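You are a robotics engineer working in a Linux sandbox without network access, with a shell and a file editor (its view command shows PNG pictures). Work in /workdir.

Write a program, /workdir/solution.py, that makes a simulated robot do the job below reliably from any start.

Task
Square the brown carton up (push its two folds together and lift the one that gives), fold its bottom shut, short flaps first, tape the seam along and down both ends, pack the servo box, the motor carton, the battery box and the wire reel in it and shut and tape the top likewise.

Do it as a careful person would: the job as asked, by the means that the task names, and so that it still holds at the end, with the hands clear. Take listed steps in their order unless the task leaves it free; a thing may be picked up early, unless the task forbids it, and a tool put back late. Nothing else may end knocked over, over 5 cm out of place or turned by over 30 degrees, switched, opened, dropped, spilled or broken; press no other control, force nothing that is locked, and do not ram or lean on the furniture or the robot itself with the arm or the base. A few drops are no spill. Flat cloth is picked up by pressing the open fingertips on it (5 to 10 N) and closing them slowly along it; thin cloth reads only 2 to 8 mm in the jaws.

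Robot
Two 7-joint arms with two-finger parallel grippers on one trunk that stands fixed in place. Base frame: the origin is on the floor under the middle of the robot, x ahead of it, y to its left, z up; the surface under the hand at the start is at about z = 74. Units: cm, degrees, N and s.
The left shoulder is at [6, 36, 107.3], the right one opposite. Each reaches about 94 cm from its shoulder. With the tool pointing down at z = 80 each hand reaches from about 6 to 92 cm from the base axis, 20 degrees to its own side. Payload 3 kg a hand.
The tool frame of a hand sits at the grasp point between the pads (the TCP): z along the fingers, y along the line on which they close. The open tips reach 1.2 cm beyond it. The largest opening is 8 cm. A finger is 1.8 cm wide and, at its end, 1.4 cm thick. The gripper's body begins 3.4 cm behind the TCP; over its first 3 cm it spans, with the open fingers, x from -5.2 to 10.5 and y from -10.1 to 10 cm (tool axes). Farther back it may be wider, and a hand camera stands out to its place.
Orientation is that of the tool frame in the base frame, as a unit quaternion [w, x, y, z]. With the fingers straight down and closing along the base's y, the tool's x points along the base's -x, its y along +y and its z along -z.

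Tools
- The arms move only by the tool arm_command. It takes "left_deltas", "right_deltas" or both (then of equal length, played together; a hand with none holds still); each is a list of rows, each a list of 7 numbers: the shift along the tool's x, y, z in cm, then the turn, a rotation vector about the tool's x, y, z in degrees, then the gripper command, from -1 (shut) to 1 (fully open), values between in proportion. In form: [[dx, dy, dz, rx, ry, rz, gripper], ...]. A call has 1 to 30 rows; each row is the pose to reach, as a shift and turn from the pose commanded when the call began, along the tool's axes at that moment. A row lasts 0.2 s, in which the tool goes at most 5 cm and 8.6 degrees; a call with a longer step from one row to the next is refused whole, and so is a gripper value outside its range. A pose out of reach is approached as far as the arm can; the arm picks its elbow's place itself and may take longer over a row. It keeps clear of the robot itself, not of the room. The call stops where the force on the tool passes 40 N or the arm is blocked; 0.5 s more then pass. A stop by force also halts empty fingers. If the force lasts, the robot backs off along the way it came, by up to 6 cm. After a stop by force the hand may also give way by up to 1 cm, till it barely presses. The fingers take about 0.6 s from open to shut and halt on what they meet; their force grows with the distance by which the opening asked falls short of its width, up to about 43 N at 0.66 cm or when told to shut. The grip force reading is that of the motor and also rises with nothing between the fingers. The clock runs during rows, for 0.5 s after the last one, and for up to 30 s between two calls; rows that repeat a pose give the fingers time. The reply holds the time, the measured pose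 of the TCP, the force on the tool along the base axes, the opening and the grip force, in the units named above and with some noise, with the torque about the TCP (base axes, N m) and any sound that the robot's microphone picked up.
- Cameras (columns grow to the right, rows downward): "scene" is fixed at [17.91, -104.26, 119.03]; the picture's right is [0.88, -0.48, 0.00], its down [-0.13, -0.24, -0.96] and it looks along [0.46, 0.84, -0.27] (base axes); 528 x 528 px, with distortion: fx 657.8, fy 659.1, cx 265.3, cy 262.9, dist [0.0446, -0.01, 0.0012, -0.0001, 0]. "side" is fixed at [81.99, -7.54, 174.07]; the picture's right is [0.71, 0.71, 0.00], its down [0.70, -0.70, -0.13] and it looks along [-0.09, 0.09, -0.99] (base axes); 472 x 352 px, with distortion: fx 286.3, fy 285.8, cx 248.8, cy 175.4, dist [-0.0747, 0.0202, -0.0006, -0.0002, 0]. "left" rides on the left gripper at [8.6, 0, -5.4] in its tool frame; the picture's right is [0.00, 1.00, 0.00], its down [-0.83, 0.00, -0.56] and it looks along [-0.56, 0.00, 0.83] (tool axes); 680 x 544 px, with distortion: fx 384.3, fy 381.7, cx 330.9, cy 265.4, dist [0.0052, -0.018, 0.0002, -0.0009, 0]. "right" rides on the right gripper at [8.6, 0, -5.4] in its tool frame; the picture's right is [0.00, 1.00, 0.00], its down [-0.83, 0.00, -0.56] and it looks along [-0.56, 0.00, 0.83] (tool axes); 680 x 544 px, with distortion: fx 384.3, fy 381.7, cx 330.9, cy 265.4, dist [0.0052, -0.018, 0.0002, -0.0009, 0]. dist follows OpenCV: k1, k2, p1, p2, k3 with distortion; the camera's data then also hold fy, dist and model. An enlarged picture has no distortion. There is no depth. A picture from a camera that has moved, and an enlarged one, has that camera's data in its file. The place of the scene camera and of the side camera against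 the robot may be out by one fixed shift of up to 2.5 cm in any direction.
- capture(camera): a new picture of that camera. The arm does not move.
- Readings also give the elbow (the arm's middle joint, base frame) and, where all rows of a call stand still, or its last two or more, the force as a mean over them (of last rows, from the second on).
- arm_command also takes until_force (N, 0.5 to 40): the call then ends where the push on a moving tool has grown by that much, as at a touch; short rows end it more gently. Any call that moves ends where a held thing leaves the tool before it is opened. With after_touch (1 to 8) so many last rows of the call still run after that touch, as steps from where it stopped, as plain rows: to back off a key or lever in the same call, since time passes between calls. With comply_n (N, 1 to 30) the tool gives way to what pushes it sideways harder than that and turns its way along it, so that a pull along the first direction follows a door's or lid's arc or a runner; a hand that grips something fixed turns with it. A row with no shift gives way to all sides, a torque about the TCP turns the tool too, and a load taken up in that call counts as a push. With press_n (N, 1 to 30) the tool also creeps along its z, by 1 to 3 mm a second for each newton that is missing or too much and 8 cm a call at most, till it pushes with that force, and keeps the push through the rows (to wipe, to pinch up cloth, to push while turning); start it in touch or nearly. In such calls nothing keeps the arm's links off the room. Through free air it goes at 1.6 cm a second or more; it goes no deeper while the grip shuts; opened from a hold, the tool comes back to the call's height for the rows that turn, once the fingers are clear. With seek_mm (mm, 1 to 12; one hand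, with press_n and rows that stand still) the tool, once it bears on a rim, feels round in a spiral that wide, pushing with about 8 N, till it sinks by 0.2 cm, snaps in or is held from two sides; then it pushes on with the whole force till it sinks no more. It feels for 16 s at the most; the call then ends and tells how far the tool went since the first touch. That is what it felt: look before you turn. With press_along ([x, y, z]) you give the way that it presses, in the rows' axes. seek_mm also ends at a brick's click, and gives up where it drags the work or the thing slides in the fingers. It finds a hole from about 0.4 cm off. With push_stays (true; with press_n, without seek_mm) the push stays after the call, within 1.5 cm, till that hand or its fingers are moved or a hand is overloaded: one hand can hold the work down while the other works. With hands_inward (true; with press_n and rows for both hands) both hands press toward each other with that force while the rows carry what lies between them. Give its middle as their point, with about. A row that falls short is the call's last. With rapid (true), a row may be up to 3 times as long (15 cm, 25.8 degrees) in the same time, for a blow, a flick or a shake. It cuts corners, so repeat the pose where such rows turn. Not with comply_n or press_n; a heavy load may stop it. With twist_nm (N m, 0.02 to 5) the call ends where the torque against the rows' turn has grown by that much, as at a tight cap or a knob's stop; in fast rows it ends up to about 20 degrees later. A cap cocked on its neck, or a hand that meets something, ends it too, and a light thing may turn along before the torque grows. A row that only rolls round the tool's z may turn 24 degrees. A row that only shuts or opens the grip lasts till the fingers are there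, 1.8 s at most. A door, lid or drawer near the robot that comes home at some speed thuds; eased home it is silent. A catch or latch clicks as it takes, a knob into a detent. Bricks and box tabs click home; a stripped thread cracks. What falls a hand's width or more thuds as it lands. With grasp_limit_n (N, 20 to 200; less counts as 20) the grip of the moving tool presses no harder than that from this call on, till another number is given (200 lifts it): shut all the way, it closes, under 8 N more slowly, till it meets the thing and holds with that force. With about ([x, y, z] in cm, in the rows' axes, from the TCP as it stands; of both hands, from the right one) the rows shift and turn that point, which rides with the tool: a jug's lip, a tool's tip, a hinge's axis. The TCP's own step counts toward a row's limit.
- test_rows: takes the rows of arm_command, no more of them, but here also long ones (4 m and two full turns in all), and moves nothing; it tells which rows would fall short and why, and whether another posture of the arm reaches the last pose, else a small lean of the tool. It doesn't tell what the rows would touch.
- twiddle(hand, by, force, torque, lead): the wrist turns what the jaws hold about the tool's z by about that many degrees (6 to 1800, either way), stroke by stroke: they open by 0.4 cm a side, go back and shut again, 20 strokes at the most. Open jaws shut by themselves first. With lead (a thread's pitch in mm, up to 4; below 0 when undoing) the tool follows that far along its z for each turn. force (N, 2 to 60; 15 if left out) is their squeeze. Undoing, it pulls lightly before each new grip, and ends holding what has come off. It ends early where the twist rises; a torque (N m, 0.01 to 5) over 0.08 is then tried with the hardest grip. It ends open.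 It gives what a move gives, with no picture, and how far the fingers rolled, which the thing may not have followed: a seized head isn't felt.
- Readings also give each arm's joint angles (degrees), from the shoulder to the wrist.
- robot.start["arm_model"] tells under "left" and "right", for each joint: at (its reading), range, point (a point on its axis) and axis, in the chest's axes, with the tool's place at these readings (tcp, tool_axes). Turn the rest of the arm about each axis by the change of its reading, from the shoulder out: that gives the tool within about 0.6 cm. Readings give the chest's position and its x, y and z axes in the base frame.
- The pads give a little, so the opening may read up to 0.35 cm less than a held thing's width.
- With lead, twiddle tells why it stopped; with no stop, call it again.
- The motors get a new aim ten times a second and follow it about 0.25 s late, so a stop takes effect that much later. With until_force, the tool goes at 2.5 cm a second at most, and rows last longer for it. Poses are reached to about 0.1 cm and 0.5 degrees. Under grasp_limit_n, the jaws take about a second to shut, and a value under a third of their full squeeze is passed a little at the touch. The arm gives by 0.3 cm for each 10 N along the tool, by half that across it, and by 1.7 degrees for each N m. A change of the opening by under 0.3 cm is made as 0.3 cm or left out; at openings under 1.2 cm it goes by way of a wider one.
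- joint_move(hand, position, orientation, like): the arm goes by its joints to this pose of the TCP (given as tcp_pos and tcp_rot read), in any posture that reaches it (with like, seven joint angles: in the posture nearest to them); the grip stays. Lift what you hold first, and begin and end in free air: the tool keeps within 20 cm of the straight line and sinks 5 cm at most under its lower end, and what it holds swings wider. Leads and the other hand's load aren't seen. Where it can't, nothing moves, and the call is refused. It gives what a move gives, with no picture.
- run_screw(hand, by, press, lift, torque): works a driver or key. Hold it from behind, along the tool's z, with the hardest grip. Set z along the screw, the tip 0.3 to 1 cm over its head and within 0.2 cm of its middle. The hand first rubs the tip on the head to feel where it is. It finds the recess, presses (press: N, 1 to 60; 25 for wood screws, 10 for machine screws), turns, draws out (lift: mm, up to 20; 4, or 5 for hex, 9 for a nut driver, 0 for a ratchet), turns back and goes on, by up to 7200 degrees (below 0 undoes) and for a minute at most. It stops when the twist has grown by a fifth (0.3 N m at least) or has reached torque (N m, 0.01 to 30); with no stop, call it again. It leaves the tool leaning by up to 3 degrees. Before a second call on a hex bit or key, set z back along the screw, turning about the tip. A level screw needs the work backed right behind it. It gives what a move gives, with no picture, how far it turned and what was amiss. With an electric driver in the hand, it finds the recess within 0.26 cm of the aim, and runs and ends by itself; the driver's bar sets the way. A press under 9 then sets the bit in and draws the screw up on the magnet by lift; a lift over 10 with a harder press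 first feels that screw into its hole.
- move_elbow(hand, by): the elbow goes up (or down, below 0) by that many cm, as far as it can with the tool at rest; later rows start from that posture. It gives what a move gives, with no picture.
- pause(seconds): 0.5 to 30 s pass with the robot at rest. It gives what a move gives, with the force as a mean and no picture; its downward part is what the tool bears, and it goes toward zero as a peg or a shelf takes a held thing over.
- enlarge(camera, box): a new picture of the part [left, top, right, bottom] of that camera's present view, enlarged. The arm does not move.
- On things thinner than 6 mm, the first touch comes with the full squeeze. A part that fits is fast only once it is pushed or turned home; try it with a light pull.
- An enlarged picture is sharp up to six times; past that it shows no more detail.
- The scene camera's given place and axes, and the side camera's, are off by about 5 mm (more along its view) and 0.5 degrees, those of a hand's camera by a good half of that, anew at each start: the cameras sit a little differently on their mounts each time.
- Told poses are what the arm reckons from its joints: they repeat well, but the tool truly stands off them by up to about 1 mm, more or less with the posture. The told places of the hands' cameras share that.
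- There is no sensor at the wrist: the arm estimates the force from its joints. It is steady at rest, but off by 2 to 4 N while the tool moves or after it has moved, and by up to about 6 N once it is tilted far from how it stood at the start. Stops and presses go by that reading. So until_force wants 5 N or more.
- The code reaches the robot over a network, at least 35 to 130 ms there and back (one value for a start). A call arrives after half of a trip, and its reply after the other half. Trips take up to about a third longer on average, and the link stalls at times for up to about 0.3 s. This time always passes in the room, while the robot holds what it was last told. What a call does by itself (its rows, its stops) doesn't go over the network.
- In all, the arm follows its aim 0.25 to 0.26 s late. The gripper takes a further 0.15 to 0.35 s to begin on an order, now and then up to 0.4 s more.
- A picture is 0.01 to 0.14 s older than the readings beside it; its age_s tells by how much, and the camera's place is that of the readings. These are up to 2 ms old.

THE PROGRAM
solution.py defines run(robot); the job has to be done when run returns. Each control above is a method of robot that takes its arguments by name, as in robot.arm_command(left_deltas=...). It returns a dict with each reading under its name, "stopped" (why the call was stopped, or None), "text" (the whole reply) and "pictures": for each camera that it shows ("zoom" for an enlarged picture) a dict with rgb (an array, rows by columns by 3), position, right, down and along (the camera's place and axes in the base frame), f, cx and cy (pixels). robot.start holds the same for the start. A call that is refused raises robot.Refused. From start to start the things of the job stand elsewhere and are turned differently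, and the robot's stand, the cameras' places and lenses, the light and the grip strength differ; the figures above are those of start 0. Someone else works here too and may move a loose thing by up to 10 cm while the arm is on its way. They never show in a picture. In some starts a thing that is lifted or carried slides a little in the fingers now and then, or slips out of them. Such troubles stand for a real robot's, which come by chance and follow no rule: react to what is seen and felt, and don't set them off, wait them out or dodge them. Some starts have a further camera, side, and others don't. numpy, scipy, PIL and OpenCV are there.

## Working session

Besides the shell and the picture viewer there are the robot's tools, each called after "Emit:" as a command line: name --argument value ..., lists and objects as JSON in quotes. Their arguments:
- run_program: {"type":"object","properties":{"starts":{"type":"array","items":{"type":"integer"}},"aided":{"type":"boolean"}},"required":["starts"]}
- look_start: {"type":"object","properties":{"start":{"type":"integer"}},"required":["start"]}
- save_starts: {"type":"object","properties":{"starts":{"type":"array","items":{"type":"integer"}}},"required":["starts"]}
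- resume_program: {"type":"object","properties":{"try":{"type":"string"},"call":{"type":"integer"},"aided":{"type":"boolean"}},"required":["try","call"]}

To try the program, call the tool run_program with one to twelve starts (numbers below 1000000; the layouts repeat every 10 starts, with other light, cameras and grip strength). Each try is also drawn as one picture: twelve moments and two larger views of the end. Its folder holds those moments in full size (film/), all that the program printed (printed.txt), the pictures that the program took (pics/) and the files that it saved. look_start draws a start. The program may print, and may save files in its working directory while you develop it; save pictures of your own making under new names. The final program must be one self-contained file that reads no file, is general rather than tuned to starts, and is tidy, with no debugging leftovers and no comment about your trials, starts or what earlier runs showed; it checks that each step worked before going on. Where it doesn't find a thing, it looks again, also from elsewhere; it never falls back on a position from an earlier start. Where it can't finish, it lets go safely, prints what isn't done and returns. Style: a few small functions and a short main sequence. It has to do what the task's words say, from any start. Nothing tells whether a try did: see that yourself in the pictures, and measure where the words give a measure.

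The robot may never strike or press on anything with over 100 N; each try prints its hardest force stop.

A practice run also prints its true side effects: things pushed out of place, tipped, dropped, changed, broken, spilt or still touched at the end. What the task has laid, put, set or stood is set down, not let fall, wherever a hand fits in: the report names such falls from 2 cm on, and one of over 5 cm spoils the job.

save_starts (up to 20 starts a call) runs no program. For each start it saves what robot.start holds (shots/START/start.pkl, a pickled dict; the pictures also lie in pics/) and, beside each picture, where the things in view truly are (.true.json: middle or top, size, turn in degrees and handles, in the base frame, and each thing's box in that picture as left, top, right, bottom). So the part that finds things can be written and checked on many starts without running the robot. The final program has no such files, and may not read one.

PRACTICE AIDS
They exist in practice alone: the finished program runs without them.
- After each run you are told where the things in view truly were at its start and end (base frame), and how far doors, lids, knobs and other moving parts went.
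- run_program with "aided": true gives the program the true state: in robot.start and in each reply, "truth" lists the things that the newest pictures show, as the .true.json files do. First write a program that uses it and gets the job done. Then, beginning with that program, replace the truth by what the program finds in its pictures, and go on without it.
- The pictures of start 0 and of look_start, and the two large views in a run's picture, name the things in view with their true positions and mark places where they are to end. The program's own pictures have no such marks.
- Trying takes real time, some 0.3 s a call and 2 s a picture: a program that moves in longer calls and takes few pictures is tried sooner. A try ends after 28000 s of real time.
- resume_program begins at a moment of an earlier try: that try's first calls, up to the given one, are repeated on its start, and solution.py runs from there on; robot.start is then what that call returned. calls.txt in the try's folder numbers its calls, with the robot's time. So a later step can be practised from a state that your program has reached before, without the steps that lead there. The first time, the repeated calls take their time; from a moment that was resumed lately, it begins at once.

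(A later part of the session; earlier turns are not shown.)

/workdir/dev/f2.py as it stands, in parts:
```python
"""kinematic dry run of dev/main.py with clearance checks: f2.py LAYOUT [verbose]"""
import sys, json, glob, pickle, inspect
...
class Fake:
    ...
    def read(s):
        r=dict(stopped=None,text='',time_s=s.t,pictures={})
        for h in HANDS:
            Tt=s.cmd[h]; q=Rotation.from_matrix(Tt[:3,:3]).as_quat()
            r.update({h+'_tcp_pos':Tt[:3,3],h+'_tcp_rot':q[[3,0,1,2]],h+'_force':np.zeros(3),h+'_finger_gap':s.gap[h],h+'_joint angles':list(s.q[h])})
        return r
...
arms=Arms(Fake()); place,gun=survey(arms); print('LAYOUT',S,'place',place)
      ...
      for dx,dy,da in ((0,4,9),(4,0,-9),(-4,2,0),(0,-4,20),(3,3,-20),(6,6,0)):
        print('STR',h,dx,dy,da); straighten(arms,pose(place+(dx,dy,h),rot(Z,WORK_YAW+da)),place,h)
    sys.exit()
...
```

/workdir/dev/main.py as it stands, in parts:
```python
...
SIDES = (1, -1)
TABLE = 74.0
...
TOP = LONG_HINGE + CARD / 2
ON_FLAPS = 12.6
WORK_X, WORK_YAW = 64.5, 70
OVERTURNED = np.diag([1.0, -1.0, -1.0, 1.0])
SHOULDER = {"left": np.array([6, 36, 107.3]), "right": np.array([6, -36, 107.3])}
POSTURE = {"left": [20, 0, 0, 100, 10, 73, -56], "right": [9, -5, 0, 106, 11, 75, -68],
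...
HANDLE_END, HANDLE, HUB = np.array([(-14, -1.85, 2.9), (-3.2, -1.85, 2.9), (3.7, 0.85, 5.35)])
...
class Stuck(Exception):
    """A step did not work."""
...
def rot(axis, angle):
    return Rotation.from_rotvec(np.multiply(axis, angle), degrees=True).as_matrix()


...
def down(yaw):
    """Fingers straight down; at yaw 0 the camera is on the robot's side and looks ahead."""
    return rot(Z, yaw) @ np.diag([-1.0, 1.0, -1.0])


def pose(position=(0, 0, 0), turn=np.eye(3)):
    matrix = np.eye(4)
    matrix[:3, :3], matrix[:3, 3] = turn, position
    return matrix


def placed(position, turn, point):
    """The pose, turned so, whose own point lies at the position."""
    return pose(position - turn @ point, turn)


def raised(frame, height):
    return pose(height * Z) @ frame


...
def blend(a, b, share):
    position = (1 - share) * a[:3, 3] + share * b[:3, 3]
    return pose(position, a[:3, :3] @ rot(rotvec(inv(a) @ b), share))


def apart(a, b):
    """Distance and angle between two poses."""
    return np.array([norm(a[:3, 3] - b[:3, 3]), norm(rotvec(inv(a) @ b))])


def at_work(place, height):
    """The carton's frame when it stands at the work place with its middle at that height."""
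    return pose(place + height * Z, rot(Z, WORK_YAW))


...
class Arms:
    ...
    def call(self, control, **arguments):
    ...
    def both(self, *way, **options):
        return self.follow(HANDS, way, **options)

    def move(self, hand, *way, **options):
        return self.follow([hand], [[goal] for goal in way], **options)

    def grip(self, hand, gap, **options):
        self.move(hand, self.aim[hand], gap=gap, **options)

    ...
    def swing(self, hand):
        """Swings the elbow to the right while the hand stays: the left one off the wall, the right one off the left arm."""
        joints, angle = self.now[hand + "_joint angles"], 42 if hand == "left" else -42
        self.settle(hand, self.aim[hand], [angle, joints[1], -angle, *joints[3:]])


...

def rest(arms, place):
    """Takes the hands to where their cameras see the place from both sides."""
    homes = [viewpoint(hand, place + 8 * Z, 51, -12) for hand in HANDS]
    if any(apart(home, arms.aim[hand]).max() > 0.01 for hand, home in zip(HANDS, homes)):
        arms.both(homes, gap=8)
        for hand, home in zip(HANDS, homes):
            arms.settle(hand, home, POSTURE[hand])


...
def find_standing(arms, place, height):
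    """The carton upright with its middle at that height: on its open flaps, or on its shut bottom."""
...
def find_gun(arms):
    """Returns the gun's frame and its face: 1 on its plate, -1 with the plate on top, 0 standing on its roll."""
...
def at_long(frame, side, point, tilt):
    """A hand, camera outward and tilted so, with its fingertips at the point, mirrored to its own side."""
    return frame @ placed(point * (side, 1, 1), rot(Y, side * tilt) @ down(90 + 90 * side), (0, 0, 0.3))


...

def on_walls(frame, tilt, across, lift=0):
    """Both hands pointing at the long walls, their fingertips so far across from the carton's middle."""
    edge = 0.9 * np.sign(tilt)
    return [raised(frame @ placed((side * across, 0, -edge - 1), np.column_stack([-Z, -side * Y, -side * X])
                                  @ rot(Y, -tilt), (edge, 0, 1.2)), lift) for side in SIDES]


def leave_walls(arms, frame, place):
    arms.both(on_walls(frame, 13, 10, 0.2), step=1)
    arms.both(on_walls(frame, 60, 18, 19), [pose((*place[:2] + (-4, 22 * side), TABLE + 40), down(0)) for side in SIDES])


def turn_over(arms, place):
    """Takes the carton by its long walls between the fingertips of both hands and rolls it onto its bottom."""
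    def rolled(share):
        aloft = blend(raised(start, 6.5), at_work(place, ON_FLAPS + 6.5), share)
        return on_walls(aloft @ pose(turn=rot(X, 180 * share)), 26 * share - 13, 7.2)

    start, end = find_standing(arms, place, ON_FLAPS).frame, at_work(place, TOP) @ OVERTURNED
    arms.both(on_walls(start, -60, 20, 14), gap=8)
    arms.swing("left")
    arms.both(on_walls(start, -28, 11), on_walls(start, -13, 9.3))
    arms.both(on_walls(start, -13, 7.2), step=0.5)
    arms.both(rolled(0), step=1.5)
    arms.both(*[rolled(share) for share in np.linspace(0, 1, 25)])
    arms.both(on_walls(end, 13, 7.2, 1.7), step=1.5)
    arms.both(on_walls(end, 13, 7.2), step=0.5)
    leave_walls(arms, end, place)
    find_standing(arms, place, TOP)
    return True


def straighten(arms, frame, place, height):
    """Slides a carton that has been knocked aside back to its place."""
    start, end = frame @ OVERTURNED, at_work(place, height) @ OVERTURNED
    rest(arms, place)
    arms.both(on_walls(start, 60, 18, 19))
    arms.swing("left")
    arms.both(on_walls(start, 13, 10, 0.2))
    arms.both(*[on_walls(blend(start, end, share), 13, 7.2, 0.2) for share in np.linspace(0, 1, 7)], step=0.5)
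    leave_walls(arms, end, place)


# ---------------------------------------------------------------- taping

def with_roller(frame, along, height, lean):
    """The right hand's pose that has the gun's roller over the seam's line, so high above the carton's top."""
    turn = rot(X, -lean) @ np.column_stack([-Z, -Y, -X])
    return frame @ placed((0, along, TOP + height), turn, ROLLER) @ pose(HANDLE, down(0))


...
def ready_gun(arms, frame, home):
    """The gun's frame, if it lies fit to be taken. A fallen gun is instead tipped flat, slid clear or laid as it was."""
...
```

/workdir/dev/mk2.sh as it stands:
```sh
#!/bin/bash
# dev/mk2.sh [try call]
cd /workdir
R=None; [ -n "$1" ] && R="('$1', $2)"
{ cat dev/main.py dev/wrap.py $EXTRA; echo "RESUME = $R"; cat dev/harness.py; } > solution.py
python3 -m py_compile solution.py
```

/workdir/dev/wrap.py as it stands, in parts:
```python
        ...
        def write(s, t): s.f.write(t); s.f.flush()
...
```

```bash
cd /workdir && cat tmp/dry0.txt | cut -c1-170; (for L in 0 4; do STR=1 AM=4 python3 dev/f2.py $L 2>&1 | sed -n '/^STR/,$p' | cut -c1-170; done)
```

```text
LAYOUT 0 place [ 64.5 -14.8  74. ]
    square_up:517 r handle 0.5 5;
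    square_up:518 r handle 0.5 5;
    square_up:525 l table 1.1 49;
    square_up:528 l table 1.1 45;
    fold_longs:641 arms 1.6 ('box', 'box');
    fold_longs:643 arms 2.5 ('box', 'box');
    grip_handle:787 r finger roll 0.7 ; r roll 0.7 7;
    grip_handle:788 r finger handle -0.5 ; r roll 0.7 6; r finger roll 0.8 ;
    tape:886 r roll 0.7 6;
    rest:325 arms 2.8 ('body', 'body');
    fold_longs:641 arms 2.9 ('box', 'box');
    fold_longs:641 arms 1.6 ('box', 'box');
    fold_longs:643 arms 2.5 ('box', 'box');
    grip_handle:787 r finger roll 0.7 ; r roll 0.7 7;
    grip_handle:788 r finger handle -0.5 ; r roll 0.7 6; r finger roll 0.8 ;
    tape:886 r roll 0.7 6;
time 588
STR 12.6 0 4 9
STR 12.6 4 0 -9
    straighten:712 r LIMIT 0.0 [  19.  -13.  -18.  132.   22.   45. -209.]; r MISS -2.3 ;
    straighten:714 r LIMIT 0.0 [  88.  -63.  -81.  134.  -48.   45. -209.]; r MISS -7.4 ;
    straighten:715 r LIMIT 0.0 [  95.  -99. -112.  129.  -73.   14. -209.]; r MISS -11.0 ;
    leave_walls:684 r LIMIT 0.0 [  91.  -99. -110.  131.  -67.   25. -209.]; r MISS -12.3 ;
    leave_walls:685 r LIMIT 0.0 [  88.  -99. -106.  134.  -68.   32. -209.]; r MISS -21.6 ;
STR 12.6 -4 2 0
    rest:325 r LIMIT 0.0 [ 128.  -99.  -45.  104.  -89.  135. -209.]; r MISS -39.0 ;
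    straighten:712 r LIMIT 0.0 [  37.  -22.  -35.  138.   14.   45. -209.]; r MISS -0.4 ;
    straighten:714 r LIMIT 0.0 [  85.  -82.  -77.  139.  -58.   59. -209.]; r MISS -11.6 ;
    straighten:715 r LIMIT 0.0 [  85.  -99. -116.  138.  -71.   24. -209.]; r MISS -11.5 ;
    leave_walls:684 r LIMIT 0.0 [  91.  -99. -110.  131.  -67.   25. -209.]; r MISS -12.3 ;
    leave_walls:685 r LIMIT 0.0 [  88.  -99. -106.  134.  -68.   32. -209.]; r MISS -21.6 ;
STR 12.6 0 -4 20
    rest:325 r LIMIT 0.0 [ 128.  -99.  -45.  104.  -89.  135. -209.]; r MISS -39.0 ;
STR 12.6 3 3 -20
    straighten:712 r LIMIT 0.0 [  33.  -20.  -25.  142.   13.   34. -209.];
    straighten:714 r LIMIT 0.0 [  76.  -37.  -71.  148.  -23.   21. -209.]; r J6 -33.0 ; l MISS -9.0 ; r MISS -3.8 ;
    straighten:715 l MISS -83.5 ; r LIMIT 0.0 [ 126.  -69. -132.  135.  -58.  -33. -209.]; r MISS -4.0 ; r J6 -33.0 ; l LIMIT 0.0 [13. 99. 73.  6.  3. 95. 37.]; arms -2.8
    leave_walls:684 l LIMIT 0.0 [ 63.  99.  69.   6.  19. 163.  97.]; l MISS -80.0 ; r LIMIT 0.0 [ 122.  -84. -119.   97. -157.  -33. -123.]; r MISS -1.9 ; r J6 -33.0 ; a
    leave_walls:685 l LIMIT 0.0 [ 43.  99.  61.   6.  15. 145.  91.]; l MISS -64.3 ; r LIMIT 0.0 [ 118.  -76. -116.  100. -164.  -33. -111.]; r MISS -47.3 ; r J6 -33.0 ; 
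STR 12.6 6 6 0
    rest:325 l LIMIT 0.0 [ 44.  99.  12.   6. -50. 161. -13.]; l MISS -60.1 ; r LIMIT 0.0 [ 164.  -25. -164.   47. -164.  -33. -178.]; r MISS -59.8 ; r J6 -33.0 ;
    straighten:712 r LIMIT 0.0 [  16.   -6.  -13.  123.   27.   48. -209.]; r MISS -12.1 ;
    straighten:714 r LIMIT 0.0 [  28.    3.  -25.  123.   47.   48. -209.]; r MISS -26.3 ;
    straighten:715 r LIMIT 0.0 [  22.   34.  -23.  120.  112.   79. -209.]; r MISS -25.1 ;
    leave_walls:684 r LIMIT 0.0 [  86.   99.  -74.  142.  164.  125. -209.]; r MISS -25.2 ;
    leave_walls:685 r LIMIT 0.0 [  81.   99.  -80.  142.  164.  135. -209.]; r MISS -52.4 ;
STR 5.2749999999999995 0 4 9
    rest:325 r LIMIT 0.0 [  -1.   99. -164.  102.  158.  178. -201.]; r MISS -52.2 ;
    straighten:714 l motor carton 0.3 79;
    straighten:715 l motor carton 0.4 79;
STR 5.2749999999999995 4 0 -9
    straighten:712 r LIMIT 0.0 [  26.   -9.  -24.  136.   26.   37. -209.]; r MISS -5.4 ;
    straighten:714 r LIMIT 0.0 [  91.  -64.  -92.  136.  -54.   37. -209.]; r MISS -13.0 ; l LIMIT 0.0 [15. 99. 22.  6. 57. 92. 33.]; l MISS -6.8 ; r handle 0.4 9;
    straighten:715 l LIMIT 0.0 [-3. 99. 69. 37.  8. 76. 31.]; l MISS -44.9 ; l table -0.3 10; l tray 0.3 32; r LIMIT 0.0 [  94.  -99. -118.  125.  -73.   13. -209.]; r MI
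    leave_walls:684 l LIMIT 0.0 [ 39.  99.  31.   6.  49. 120. 102.]; l MISS -44.9 ; r LIMIT 0.0 [  89.  -99. -117.  127.  -68.   23. -209.]; r MISS -17.9 ; r handle 0.0 
    leave_walls:685 l LIMIT 0.0 [ 28.  99.  22.   6.  50. 109.  97.]; l MISS -50.6 ; r LIMIT 0.0 [  87.  -99. -114.  130.  -70.   29. -209.]; r MISS -20.9 ; l table -1.5 
STR 5.2749999999999995 -4 2 0
    rest:325 l LIMIT 0.0 [ 21.  99.  -8.   6.  26. 168.  42.]; l MISS -55.4 ; r LIMIT 0.0 [ 127.  -99.  -46.  104.  -89.  135. -209.]; r MISS -39.0 ;
    straighten:712 r LIMIT 0.0 [  32.  -17.  -31.  141.   20.   39. -209.]; r MISS -0.5 ;
    straighten:714 r LIMIT 0.0 [  85.  -85.  -87.  141.  -67.   55. -209.]; r MISS -16.9 ; r handle 0.2 10; r table -0.1 10;
    straighten:715 r LIMIT 0.0 [  82.  -99. -123.  134.  -72.   22. -209.]; r MISS -17.3 ; r table -0.2 10; r handle -0.8 8;
    leave_walls:684 r LIMIT 0.0 [  89.  -99. -117.  127.  -68.   23. -209.]; r MISS -17.9 ; r handle 0.0 7; r finger handle -0.9 ;
    leave_walls:685 r LIMIT 0.0 [  87.  -99. -114.  130.  -70.   29. -209.]; r MISS -20.9 ;
STR 5.2749999999999995 0 -4 20
    rest:325 r LIMIT 0.0 [ 127.  -99.  -46.  104.  -89.  135. -209.]; r MISS -39.0 ;
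    straighten:714 r handle -0.9 79; r roll 0.9 32;
    straighten:715 r handle -0.9 79; r roll 0.9 32;
STR 5.2749999999999995 3 3 -20
    straighten:712 r LIMIT 0.0 [  28.  -14.  -21.  145.   21.   28. -209.]; r MISS -0.7 ;
    straighten:714 r LIMIT 0.0 [  89.  -34.  -88.  150.  -28.    9. -209.]; r J6 -33.0 ; r MISS -4.8 ; l LIMIT 0.0 [ 29.  99.  67.   6.   3. 116.  31.]; l MISS -35.8 ; r 
    straighten:715 l LIMIT 0.0 [ 20.  99.  68.   6.   2. 104.  31.]; l MISS -25.0 ; r LIMIT 0.0 [ 129.  -79. -138.  127.  -63.  -33. -209.]; r MISS -4.9 ; r J6 -33.0 ; r 
    leave_walls:684 r LIMIT 0.0 [ 124.  -94. -121.   89. -164.  -33. -124.]; r MISS -3.3 ; r J6 -33.0 ; r table 0.6 76; r handle -2.1 78; l ELBOW -38.1 ;
    leave_walls:685 l ELBOW -39.3 ; r LIMIT 0.0 [ 121.  -83. -122.   95. -164.  -33. -118.]; r MISS -47.1 ; r J6 -33.0 ;
STR 5.2749999999999995 6 6 0
    rest:325 r LIMIT 0.0 [ 164.  -26. -164.   47. -164.  -33. -178.]; r MISS -59.8 ; r J6 -33.0 ;
    straighten:712 r LIMIT 0.0 [  16.   -2.  -13.  127.   31.   42. -209.]; r MISS -13.5 ;
    straighten:714 r LIMIT 0.0 [   2.    8.    3.  125.   50.   41. -209.]; r MISS -28.5 ; l tray 0.7 49; l servo box -0.9 79; l motor carton -1.0 32; r table 0.9 21;
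    straighten:715 l tray 0.9 10; l servo box -0.7 79; l motor carton -0.8 32; r LIMIT 0.0 [ -17.   44.   18.  114.  100.   62. -209.]; r MISS -28.3 ; r table -1.5 21;
    leave_walls:684 r LIMIT 0.0 [  90.   99.  -67.  140.  164.  118. -209.]; r MISS -29.4 ; r table -1.3 43;
    leave_walls:685 r LIMIT 0.0 [  86.   99.  -71.  140.  164.  128. -209.]; r MISS -52.2 ; r table -0.1 21;
STR 12.6 0 4 9
STR 12.6 4 0 -9
    straighten:712 r LIMIT 0.0 [  31.   -9.  -15.  131.   24.   37. -209.]; r MISS -6.0 ;
    straighten:714 r LIMIT 0.0 [  99.  -30.  -82.  137.   -6.   22. -209.]; r MISS -3.2 ; r J6 -20.7 ;
    straighten:715 r LIMIT 0.0 [ 130.  -83. -123.  122.  -69.  -21. -209.]; r J6 -22.1 ; r MISS -4.2 ;
    leave_walls:684 r LIMIT 0.0 [ 115.  -99. -112.  124.  -76.    7. -209.]; r MISS -5.2 ; r J6 7.3 ;
    leave_walls:685 r LIMIT 0.0 [ 110.  -99. -109.  129.  -79.   14. -209.]; r MISS -18.3 ;
STR 12.6 -4 2 0
    rest:325 r LIMIT 0.0 [ 142.  -98.  -47.  101.  -90.  134. -209.]; r MISS -33.4 ;
    straighten:712 r LIMIT 0.0 [  36.  -16.  -18.  137.   22.   39. -209.]; r MISS -1.0 ;
    straighten:714 r LIMIT 0.0 [  96.  -50.  -79.  141.  -37.   32. -209.]; r J6 -6.6 ; r MISS -1.3 ;
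    straighten:715 r LIMIT 0.0 [ 115.  -99. -117.  129.  -84.   -0. -209.]; r MISS -4.2 ; r J6 -4.4 ;
    leave_walls:684 r LIMIT 0.0 [ 115.  -99. -112.  124.  -76.    7. -209.]; r MISS -5.2 ; r J6 7.3 ;
    leave_walls:685 r LIMIT 0.0 [ 110.  -99. -109.  129.  -79.   14. -209.]; r MISS -18.3 ;
STR 12.6 0 -4 20
    rest:325 r LIMIT 0.0 [ 142.  -98.  -47.  101.  -90.  134. -209.]; r MISS -33.4 ;
STR 12.6 3 3 -20
    straighten:712 r LIMIT 0.0 [  45.  -13.  -21.  139.   16.   27. -209.]; r MISS -1.3 ;
    straighten:714 r LIMIT 0.0 [  91.  -20.  -68.  144.   -1.   11. -209.]; r J6 -33.0 ; r MISS -12.8 ;
    straighten:715 r LIMIT 0.0 [ 154.  -62. -137.  132.  -35.  -33. -209.]; r MISS -12.7 ; r J6 -33.0 ; r handle 0.4 76;
    leave_walls:684 r LIMIT 0.0 [ 140.  -74. -133.  108. -103.  -33. -166.]; r J6 -33.0 ; r handle 0.6 76;
    leave_walls:685 r LIMIT 0.0 [ 142.  -41. -137.  111. -123.  -33. -125.]; r J6 -33.0 ; r MISS -48.6 ;
STR 12.6 6 6 0
    rest:325 r LIMIT 0.0 [ 164.  -23. -164.   51. -164.  -33. -167.]; r MISS -52.7 ; r J6 -33.0 ;
    straighten:712 r LIMIT 0.0 [  18.   -0.   -1.  120.   28.   42. -209.]; r MISS -9.3 ;
    straighten:714 r LIMIT 0.0 [   6.    7.   13.  120.   45.   38. -209.]; r MISS -28.0 ;
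    straighten:715 r LIMIT 0.0 [   4.   34.   13.  115.  116.   57. -209.]; r MISS -26.6 ;
    leave_walls:684 r LIMIT 0.0 [ 106.   99.  -73.  140.  164.  101. -209.]; r MISS -25.3 ; r table 1.0 10;
    leave_walls:685 r LIMIT 0.0 [ 103.   99.  -77.  143.  164.  111. -209.]; r MISS -49.4 ;
STR 5.2749999999999995 0 4 9
    rest:325 r LIMIT 0.0 [  12.   99. -164.  100.  164.  179. -209.]; r MISS -55.1 ;
    straighten:714 l motor carton 0.7 79;
    straighten:715 l motor carton 0.9 79;
STR 5.2749999999999995 4 0 -9
    straighten:712 r LIMIT 0.0 [  23.   -5.   -6.  134.   29.   31. -209.]; r MISS -10.3 ;
    straighten:714 r LIMIT 0.0 [  34.    3.  -16.  134.   59.   27. -209.]; r MISS -25.5 ; l table 0.8 10; l tray 0.8 32; r table -0.7 21;
    straighten:715 l table 1.0 10; r LIMIT 0.0 [  89.   89.  -65.  130.  164.   96. -209.]; r MISS -28.2 ; r table -1.4 20;
    leave_walls:684 r LIMIT 0.0 [ 111.   99.  -66.  137.  164.   93. -209.]; r MISS -29.5 ; r table -1.3 19;
    leave_walls:685 r LIMIT 0.0 [ 109.   99.  -69.  141.  164.  102. -209.]; r MISS -49.2 ; r table -1.4 21;
STR 5.2749999999999995 -4 2 0
    rest:325 r LIMIT 0.0 [  11.   99. -164.  100.  164.  179. -209.]; r MISS -55.3 ;
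    straighten:712 r LIMIT 0.0 [  28.  -11.  -10.  140.   29.   33. -209.]; r MISS -3.8 ;
    straighten:714 r LIMIT 0.0 [ 103.  -48.  -92.  143.  -43.   22. -209.]; r J6 -8.8 ; r MISS -7.5 ;
    straighten:715 r LIMIT 0.0 [ 114.  -99. -122.  125.  -81.    1. -209.]; r MISS -9.9 ; r J6 -2.3 ;
    leave_walls:684 r LIMIT 0.0 [ 114.  -99. -117.  120.  -76.    7. -209.]; r MISS -10.9 ; r J6 6.5 ;
    leave_walls:685 r LIMIT 0.0 [ 111.  -99. -116.  125.  -78.   10. -209.]; r MISS -18.5 ;
STR 5.2749999999999995 0 -4 20
    rest:325 r LIMIT 0.0 [ 142.  -97.  -48.  101.  -90.  133. -209.]; r MISS -33.4 ;
    straighten:714 r handle -0.6 79; r roll 0.6 10;
    straighten:715 r handle -0.4 79; r roll 0.7 32;
STR 5.2749999999999995 3 3 -20
    straighten:712 r LIMIT 0.0 [  38.   -6.  -14.  142.   26.   19. -209.]; r MISS -5.4 ;
    straighten:714 r LIMIT 0.0 [  61.    1.  -32.  139.   69.   13. -209.]; r MISS -24.3 ; r table -0.4 21; l table 0.8 10;
    straighten:715 l table 0.6 10; r LIMIT 0.0 [ 127.   99.  -65.  134.  164.   62. -209.]; r MISS -28.9 ; r table -1.3 21;
    leave_walls:684 r LIMIT 0.0 [ 111.   99.  -65.  137.  164.   93. -209.]; r MISS -29.6 ; r table -0.9 19;
    leave_walls:685 r LIMIT 0.0 [ 109.   99.  -69.  141.  164.  102. -209.]; r MISS -49.2 ; r table -1.4 21;
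STR 5.2749999999999995 6 6 0
    rest:325 r LIMIT 0.0 [  11.   99. -164.  100.  164.  179. -209.]; r MISS -55.3 ;
    straighten:712 r LIMIT 0.0 [  16.    2.    2.  124.   30.   35. -209.]; r MISS -9.6 ;
    straighten:714 r LIMIT 0.0 [ -36.   22.   58.  124.   26.   22. -209.]; r MISS -11.6 ; l servo box -0.1 79; r J6 7.2 ;
    straighten:715 l servo box 0.1 79; r LIMIT 0.0 [ -52.   99.   71.  108.  -72.    7. -209.]; r MISS -11.9 ; r J6 5.4 ;
    leave_walls:684 r LIMIT 0.0 [ -66.   99.   63.  120.  -76.    7. -209.]; r MISS -10.9 ; r J6 6.5 ;
    leave_walls:685 r LIMIT 0.0 [ -69.   99.   64.  125.  -78.   10. -209.]; r MISS -18.5 ;
```

```bash
cd /workdir && python3 - <<'E'
s=open('dev/main.py').read()
old=s[s.index("def leave_walls"):s.index("def turn_over")]
new='''def off_walls(frame, place):
    """The hands' way from beside the long walls up into free air, for a frame that points down."""
    aloft = [pose(place + (-4, 22 * side, 40), down(0)) for side in SIDES]
    return on_walls(frame, 13, 10, 0.2), on_walls(frame, 60, 18, 19), aloft


def leave_walls(arms, frame, place):
    beside, *away = off_walls(frame, place)
    arms.both(beside, step=1)
    arms.both(*away)


'''
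s=s.replace(old,new)
old=s[s.index("    rest(arms, place)\n    arms.both(on_walls(start, 60, 18, 19))"):s.index("    arms.both(*[on_walls(blend(start, end, share)")]
new='''    beside, above, aloft = off_walls(start, place)
    rest(arms, place)
    arms.both(aloft, above)
    arms.swing("left")
    arms.both(beside)
'''
s=s.replace(old,new)
open('dev/main.py','w').write(s)
E
(for L in 0 4; do STR=1 AM=4 python3 dev/f2.py $L 2>&1 | sed -n '/^STR/,$p' | cut -c1-150 | head -40; done)
```

```text
STR 12.6 0 4 9
STR 12.6 4 0 -9
STR 12.6 -4 2 0
STR 12.6 0 -4 20
STR 12.6 3 3 -20
    straighten:722 l MISS -2.2 ;
    straighten:723 l MISS -83.5 ; l LIMIT 0.0 [13. 99. 73.  6.  3. 95. 37.]; arms -2.9 ('wrist1', 'body');
    leave_walls:691 l LIMIT 0.0 [ 63.  99.  69.   6.  19. 163.  97.]; l MISS -79.9 ; arms 0.8 ('wrist4', 'body');
    leave_walls:692 l LIMIT 0.0 [ 43.  99.  61.   6.  15. 145.  91.]; l MISS -64.3 ; arms -1.6 ('wrist4', 'body');
STR 12.6 6 6 0
    rest:325 l LIMIT 0.0 [ 44.  99.  12.   6. -50. 161. -13.]; l MISS -60.1 ;
STR 5.2749999999999995 0 4 9
    straighten:722 l motor carton 0.3 79;
    straighten:723 l motor carton 0.4 79;
STR 5.2749999999999995 4 0 -9
    straighten:722 l LIMIT 0.0 [15. 99. 29.  6. 49. 92. 33.]; l MISS -7.1 ;
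    straighten:723 l LIMIT 0.0 [ 4. 99. 65. 24. 13. 82. 31.]; l MISS -44.1 ; arms -1.3 ('body', 'j6_2');
    leave_walls:691 l LIMIT 0.0 [ 39.  99.  31.   6.  49. 119. 102.]; l MISS -44.1 ; arms 0.6 ('body', 'body');
    leave_walls:692 l LIMIT 0.0 [ 27.  99.  21.   6.  50. 108.  97.]; l MISS -50.6 ; l table -1.5 22; l tray -0.4 23; l motor carton 0.5 79;
STR 5.2749999999999995 -4 2 0
    rest:325 l LIMIT 0.0 [ 21.  99.  -8.   6.  26. 168.  43.]; l MISS -55.4 ;
STR 5.2749999999999995 0 -4 20
    straighten:722 r handle -0.9 79; r roll 0.9 32;
    straighten:723 r handle -0.9 79; r roll 0.9 32;
STR 5.2749999999999995 3 3 -20
    straighten:722 l MISS -37.9 ; l LIMIT 0.0 [ 31.  99.  69.   6.   3. 116.  31.]; arms 0.5 ('body', 'cam');
    straighten:723 l LIMIT 0.0 [ 8. 99. 67. 14.  2. 93. 31.]; l MISS -14.5 ; l table -0.8 10; l tray 0.7 32; l servo box 0.9 66;
    leave_walls:691 l ELBOW -38.1 ;
    leave_walls:692 l ELBOW -39.3 ;
STR 5.2749999999999995 6 6 0
    straighten:722 l tray 0.7 49; l servo box -0.9 79; l motor carton -1.0 32;
    straighten:723 l tray 0.9 10; l servo box -0.7 79; l motor carton -0.8 32;
STR 12.6 0 4 9
STR 12.6 4 0 -9
STR 12.6 -4 2 0
STR 12.6 0 -4 20
STR 12.6 3 3 -20
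    straighten:720 r LIMIT 0.0 [  6. -11.  16. 137.  34.  33. 119.]; r MISS -1.2 ;
STR 12.6 6 6 0
STR 5.2749999999999995 0 4 9
    straighten:722 l motor carton 0.7 79;
    straighten:723 l motor carton 0.9 79;
STR 5.2749999999999995 4 0 -9
    straighten:722 l table 0.8 10; l tray 0.8 32;
    straighten:723 l table 1.0 10;
STR 5.2749999999999995 -4 2 0
STR 5.2749999999999995 0 -4 20
    straighten:722 r handle -0.6 79; r roll 0.6 10;
    straighten:723 r handle -0.4 79; r roll 0.7 32;
STR 5.2749999999999995 3 3 -20
    straighten:720 r LIMIT 0.0 [ 13.  -4.  13. 142.  42.  19. 119.];
    straighten:722 l table 0.8 10;
    straighten:723 l table 0.6 10;
STR 5.2749999999999995 6 6 0
    straighten:722 l servo box -0.1 79;
    straighten:723 l servo box 0.1 79;
```

```bash
cd /workdir && grep -n "def turn_over" -A 22 dev/main055.py && python3 - <<'E'
s=open('dev/main.py').read()
old=s[s.index("def off_walls"):s.index("def turn_over")]
s=s.replace(old,"")
s=s.replace("OVERTURNED = np.diag([1.0, -1.0, -1.0, 1.0])\n","")
s=s.replace("at_work(place, TOP) @ OVERTURNED\n","at_work(place, TOP) @ pose(turn=rot(X, 180))\n")
s=s.replace("    leave_walls(arms, end, place)\n    find_standing","""    arms.both(on_walls(end, 13, 10, 0.2), step=1)
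    arms.both(on_walls(end, 60, 18, 19), [pose(place + (-4, 22 * side, 40), down(0)) for side in SIDES])
    find_standing""")
old=s[s.index("def straighten"):s.index("# ---------------------------------------------------------------- taping")]
new='''def straighten(arms, frame, goal):
    """Slides a carton that has been knocked aside back to its place, between the fingertips of both hands."""
    def hands(share, across, height=2.5):
        return [at_long(blend(frame, goal, share), side, np.array([across, 0, height]), 28) for side in SIDES]

    arms.both(hands(0, 13, 18), hands(0, 11), gap=8)
    arms.both(*[hands(share, 8.8) for share in np.linspace(0, 1, 7)], step=0.5)
    arms.both(hands(1, 11), hands(1, 13, 18), step=2)


'''
s=s.replace(old,new)
s=s.replace("""    rest(arms, place)
    gun = ready_gun(arms, carton.frame, home)
    if gun is None:
        return None
    if any(apart(carton.frame, at_work(place, height)) > (3.5, 5)):
        return straighten(arms, carton.frame, place, height)
""","""    rest(arms, place)
    gun = ready_gun(arms, carton.frame, home)
    if gun is None:
        return None
    if any(apart(carton.frame, at_work(place, height)) > (3.5, 5)):
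        return straighten(arms, carton.frame, at_work(place, height))
""")
open('dev/main.py','w').write(s)
f=open('dev/f2.py').read()
f=f.replace("print('STR',h,dx,dy,da); straighten(arms,pose(place+(dx,dy,h),rot(Z,WORK_YAW+da)),place,h)","print('STR',h,dx,dy,da); rest(arms,place); find_gun(arms); straighten(arms,pose(place+(dx,dy,h),rot(Z,WORK_YAW+da)),at_work(place,h))")
open('dev/f2.py','w').write(f)
E
(for L in 0 4 6; do STR=1 AM=4 python3 dev/f2.py $L 2>&1 | sed -n '/^STR/,$p' | cut -c1-150 | head -40; done)
```

```text
669:def turn_over(arms, place):
670-    """Takes the carton by its long walls between the fingertips of both hands and rolls it onto its bottom."""
671-    def hands(frame, tilt, across, lift=0):
672-        edge = 0.9 * np.sign(tilt)
673-        return [raised(frame @ placed((side * across, 0, -edge - 1), np.column_stack([-Z, -side * Y, -side * X])
674-                                      @ rot(Y, -tilt), (edge, 0, 1.2)), lift) for side in SIDES]
675-
676-    def rolled(share):
677-        aloft = blend(raised(start, 6.5), pose(place + (ON_FLAPS + 6.5) * Z, rot(Z, WORK_YAW)), share)
678-        return hands(aloft @ pose(turn=rot(X, 180 * share)), 26 * share - 13, 7.2)
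679-
680-    start = find_standing(arms, place, ON_FLAPS).frame
681-    end = pose(place + TOP * Z, rot(Z, WORK_YAW) @ rot(X, 180))
682-    arms.both(hands(start, -60, 20, 14), gap=8)
683-    arms.swing("left")
684-    arms.both(hands(start, -28, 11), hands(start, -13, 9.3))
685-    arms.both(hands(start, -13, 7.2), step=0.5)
686-    arms.both(rolled(0), step=1.5)
687-    arms.both(*[rolled(share) for share in np.linspace(0, 1, 25)])
688-    arms.both(hands(end, 13, 7.2, 1.7), step=1.5)
689-    arms.both(hands(end, 13, 7.2), step=0.5)
690-    arms.both(hands(end, 13, 10, 0.2), step=1)
691-    arms.both(hands(end, 60, 18, 19), [pose(place + (-4, 22 * side, 36), down(0)) for side in SIDES])
STR 12.6 0 4 9
STR 12.6 4 0 -9
STR 12.6 -4 2 0
STR 12.6 0 -4 20
STR 12.6 3 3 -20
STR 12.6 6 6 0
STR 5.2749999999999995 0 4 9
STR 5.2749999999999995 4 0 -9
STR 5.2749999999999995 -4 2 0
STR 5.2749999999999995 0 -4 20
STR 5.2749999999999995 3 3 -20
    straighten:708 r J6 6.7 ;
    straighten:709 r J6 6.7 ;
STR 5.2749999999999995 6 6 0
STR 12.6 0 4 9
STR 12.6 4 0 -9
STR 12.6 -4 2 0
STR 12.6 0 -4 20
STR 12.6 3 3 -20
    straighten:708 r J6 6.4 ;
    straighten:709 r J6 6.6 ;
STR 12.6 6 6 0
STR 5.2749999999999995 0 4 9
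STR 5.2749999999999995 4 0 -9
STR 5.2749999999999995 -4 2 0
STR 5.2749999999999995 0 -4 20
STR 5.2749999999999995 3 3 -20
    straighten:708 r J6 -2.7 ;
    straighten:709 r J6 -2.3 ;
STR 5.2749999999999995 6 6 0
STR 12.6 0 4 9
STR 12.6 4 0 -9
STR 12.6 -4 2 0
STR 12.6 0 -4 20
STR 12.6 3 3 -20
STR 12.6 6 6 0
STR 5.2749999999999995 0 4 9
STR 5.2749999999999995 4 0 -9
STR 5.2749999999999995 -4 2 0
STR 5.2749999999999995 0 -4 20
STR 5.2749999999999995 3 3 -20
    straighten:708 r J6 -1.7 ;
    straighten:709 r J6 -1.3 ;
STR 5.2749999999999995 6 6 0
```

```bash
cd /workdir && python3 - <<'E'
s=open('dev/main.py').read()
old=s[s.index("def on_walls"):s.index("def straighten")]
new='''def turn_over(arms, place):
    """Takes the carton by its long walls between the fingertips of both hands and rolls it onto its bottom."""
    def hands(frame, tilt, across, lift=0):
        edge = 0.9 * np.sign(tilt)
        return [raised(frame @ placed((side * across, 0, -edge - 1), np.column_stack([-Z, -side * Y, -side * X])
                                      @ rot(Y, -tilt), (edge, 0, 1.2)), lift) for side in SIDES]

    def rolled(share):
        aloft = blend(raised(start, 6.5), at_work(place, ON_FLAPS + 6.5), share)
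        return hands(aloft @ pose(turn=rot(X, 180 * share)), 26 * share - 13, 7.2)

    start, end = find_standing(arms, place, ON_FLAPS).frame, at_work(place, TOP) @ pose(turn=rot(X, 180))
    arms.both(hands(start, -60, 20, 14), gap=8)
    arms.swing("left")
    arms.both(hands(start, -28, 11), hands(start, -13, 9.3))
    arms.both(hands(start, -13, 7.2), step=0.5)
    arms.both(rolled(0), step=1.5)
    arms.both(*[rolled(share) for share in np.linspace(0, 1, 25)])
    arms.both(hands(end, 13, 7.2, 1.7), step=1.5)
    arms.both(hands(end, 13, 7.2), step=0.5)
    arms.both(hands(end, 13, 10, 0.2), step=1)
    arms.both(hands(end, 60, 18, 19), [pose(place + (-4, 22 * side, 36), down(0)) for side in SIDES])
    find_standing(arms, place, TOP)
    return True


'''
s=s.replace(old,new)
open('dev/main.py','w').write(s)
E
cat > dev/x9.py <<'E'

# ---- practice only: provoke a knocked carton, a slid gun and a drop on the way back
_rng = [None]; _todo = {}
_tape0, _take0, _lay0, _seat0 = tape, take_gun, lay_gun, seat_of
def seat_of(arms):
    s = _seat0(arms); print(f'   SEAT {s:.2f}'); return s
def tape(arms, place, height, home):
    if _rng[0] is None: _rng[0] = np.random.default_rng(int(abs(place[1] * 1000 + home[0, 3] * 100)))
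    rng = _rng[0]
    if height not in _todo:
        _todo[height] = 1; _todo['slid'] = rng.uniform(1.2, 7.5); _todo['drop'] = rng.uniform(0, 1)
        f = find_standing(arms, place, height).frame
        d = (rng.uniform(-3, 3), rng.uniform(-4, 5), rng.choice([-1, 1]) * rng.uniform(7, 18))
        print('knock', np.round(d, 1))
        straighten(arms, f, pose(place + (d[0], d[1], height), rot(Z, WORK_YAW + d[2])))
    return _tape0(arms, place, height, home)
def take_gun(arms, gun):
    if 'slid' not in _todo: return _take0(arms, gun)
    s = _todo.pop('slid'); print(f'slid {s:.1f}')
    seat = _take0(arms, gun)
    hold = gun @ pose(HANDLE - s * X, down(0))
    arms.grip('right', 5); arms.move('right', hold); arms.grip('right', 0)
    low = nose_low(gun, s); arms.move('right', *low)
    _todo['skip'] = 1; _todo['nodrop'] = 1
    return seat
_nl0 = nose_low
def nose_low(gun, slid=0):
    return _nl0(gun, slid)[-1:] if _todo.pop('skip', 0) else _nl0(gun, slid)
_lt1 = lay_tape
def lay_tape(arms, frame):
    _lt1(arms, frame)
    if 'drop' in _todo:
        s = _todo.pop('drop')
        upended = pose((74, -38, TABLE + 31), with_roller(frame, 0, 0, 0)[:3, :3])
        above = raised(arms.aim["right"], 8); end = raised(upended, above[2, 3] - upended[2, 3])
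        arms.move("right", above, blend(above, end, 0.5 + 0.5 * s)); print(f'drop at {s:.2f}')
        arms.grip("right", 5); arms.call('pause', seconds=1.5); arms.grip('right', 0)
        raise Stuck('dropped')
E
EXTRA=dev/x9.py dev/mk2.sh && echo ok
```

```text
ok
```

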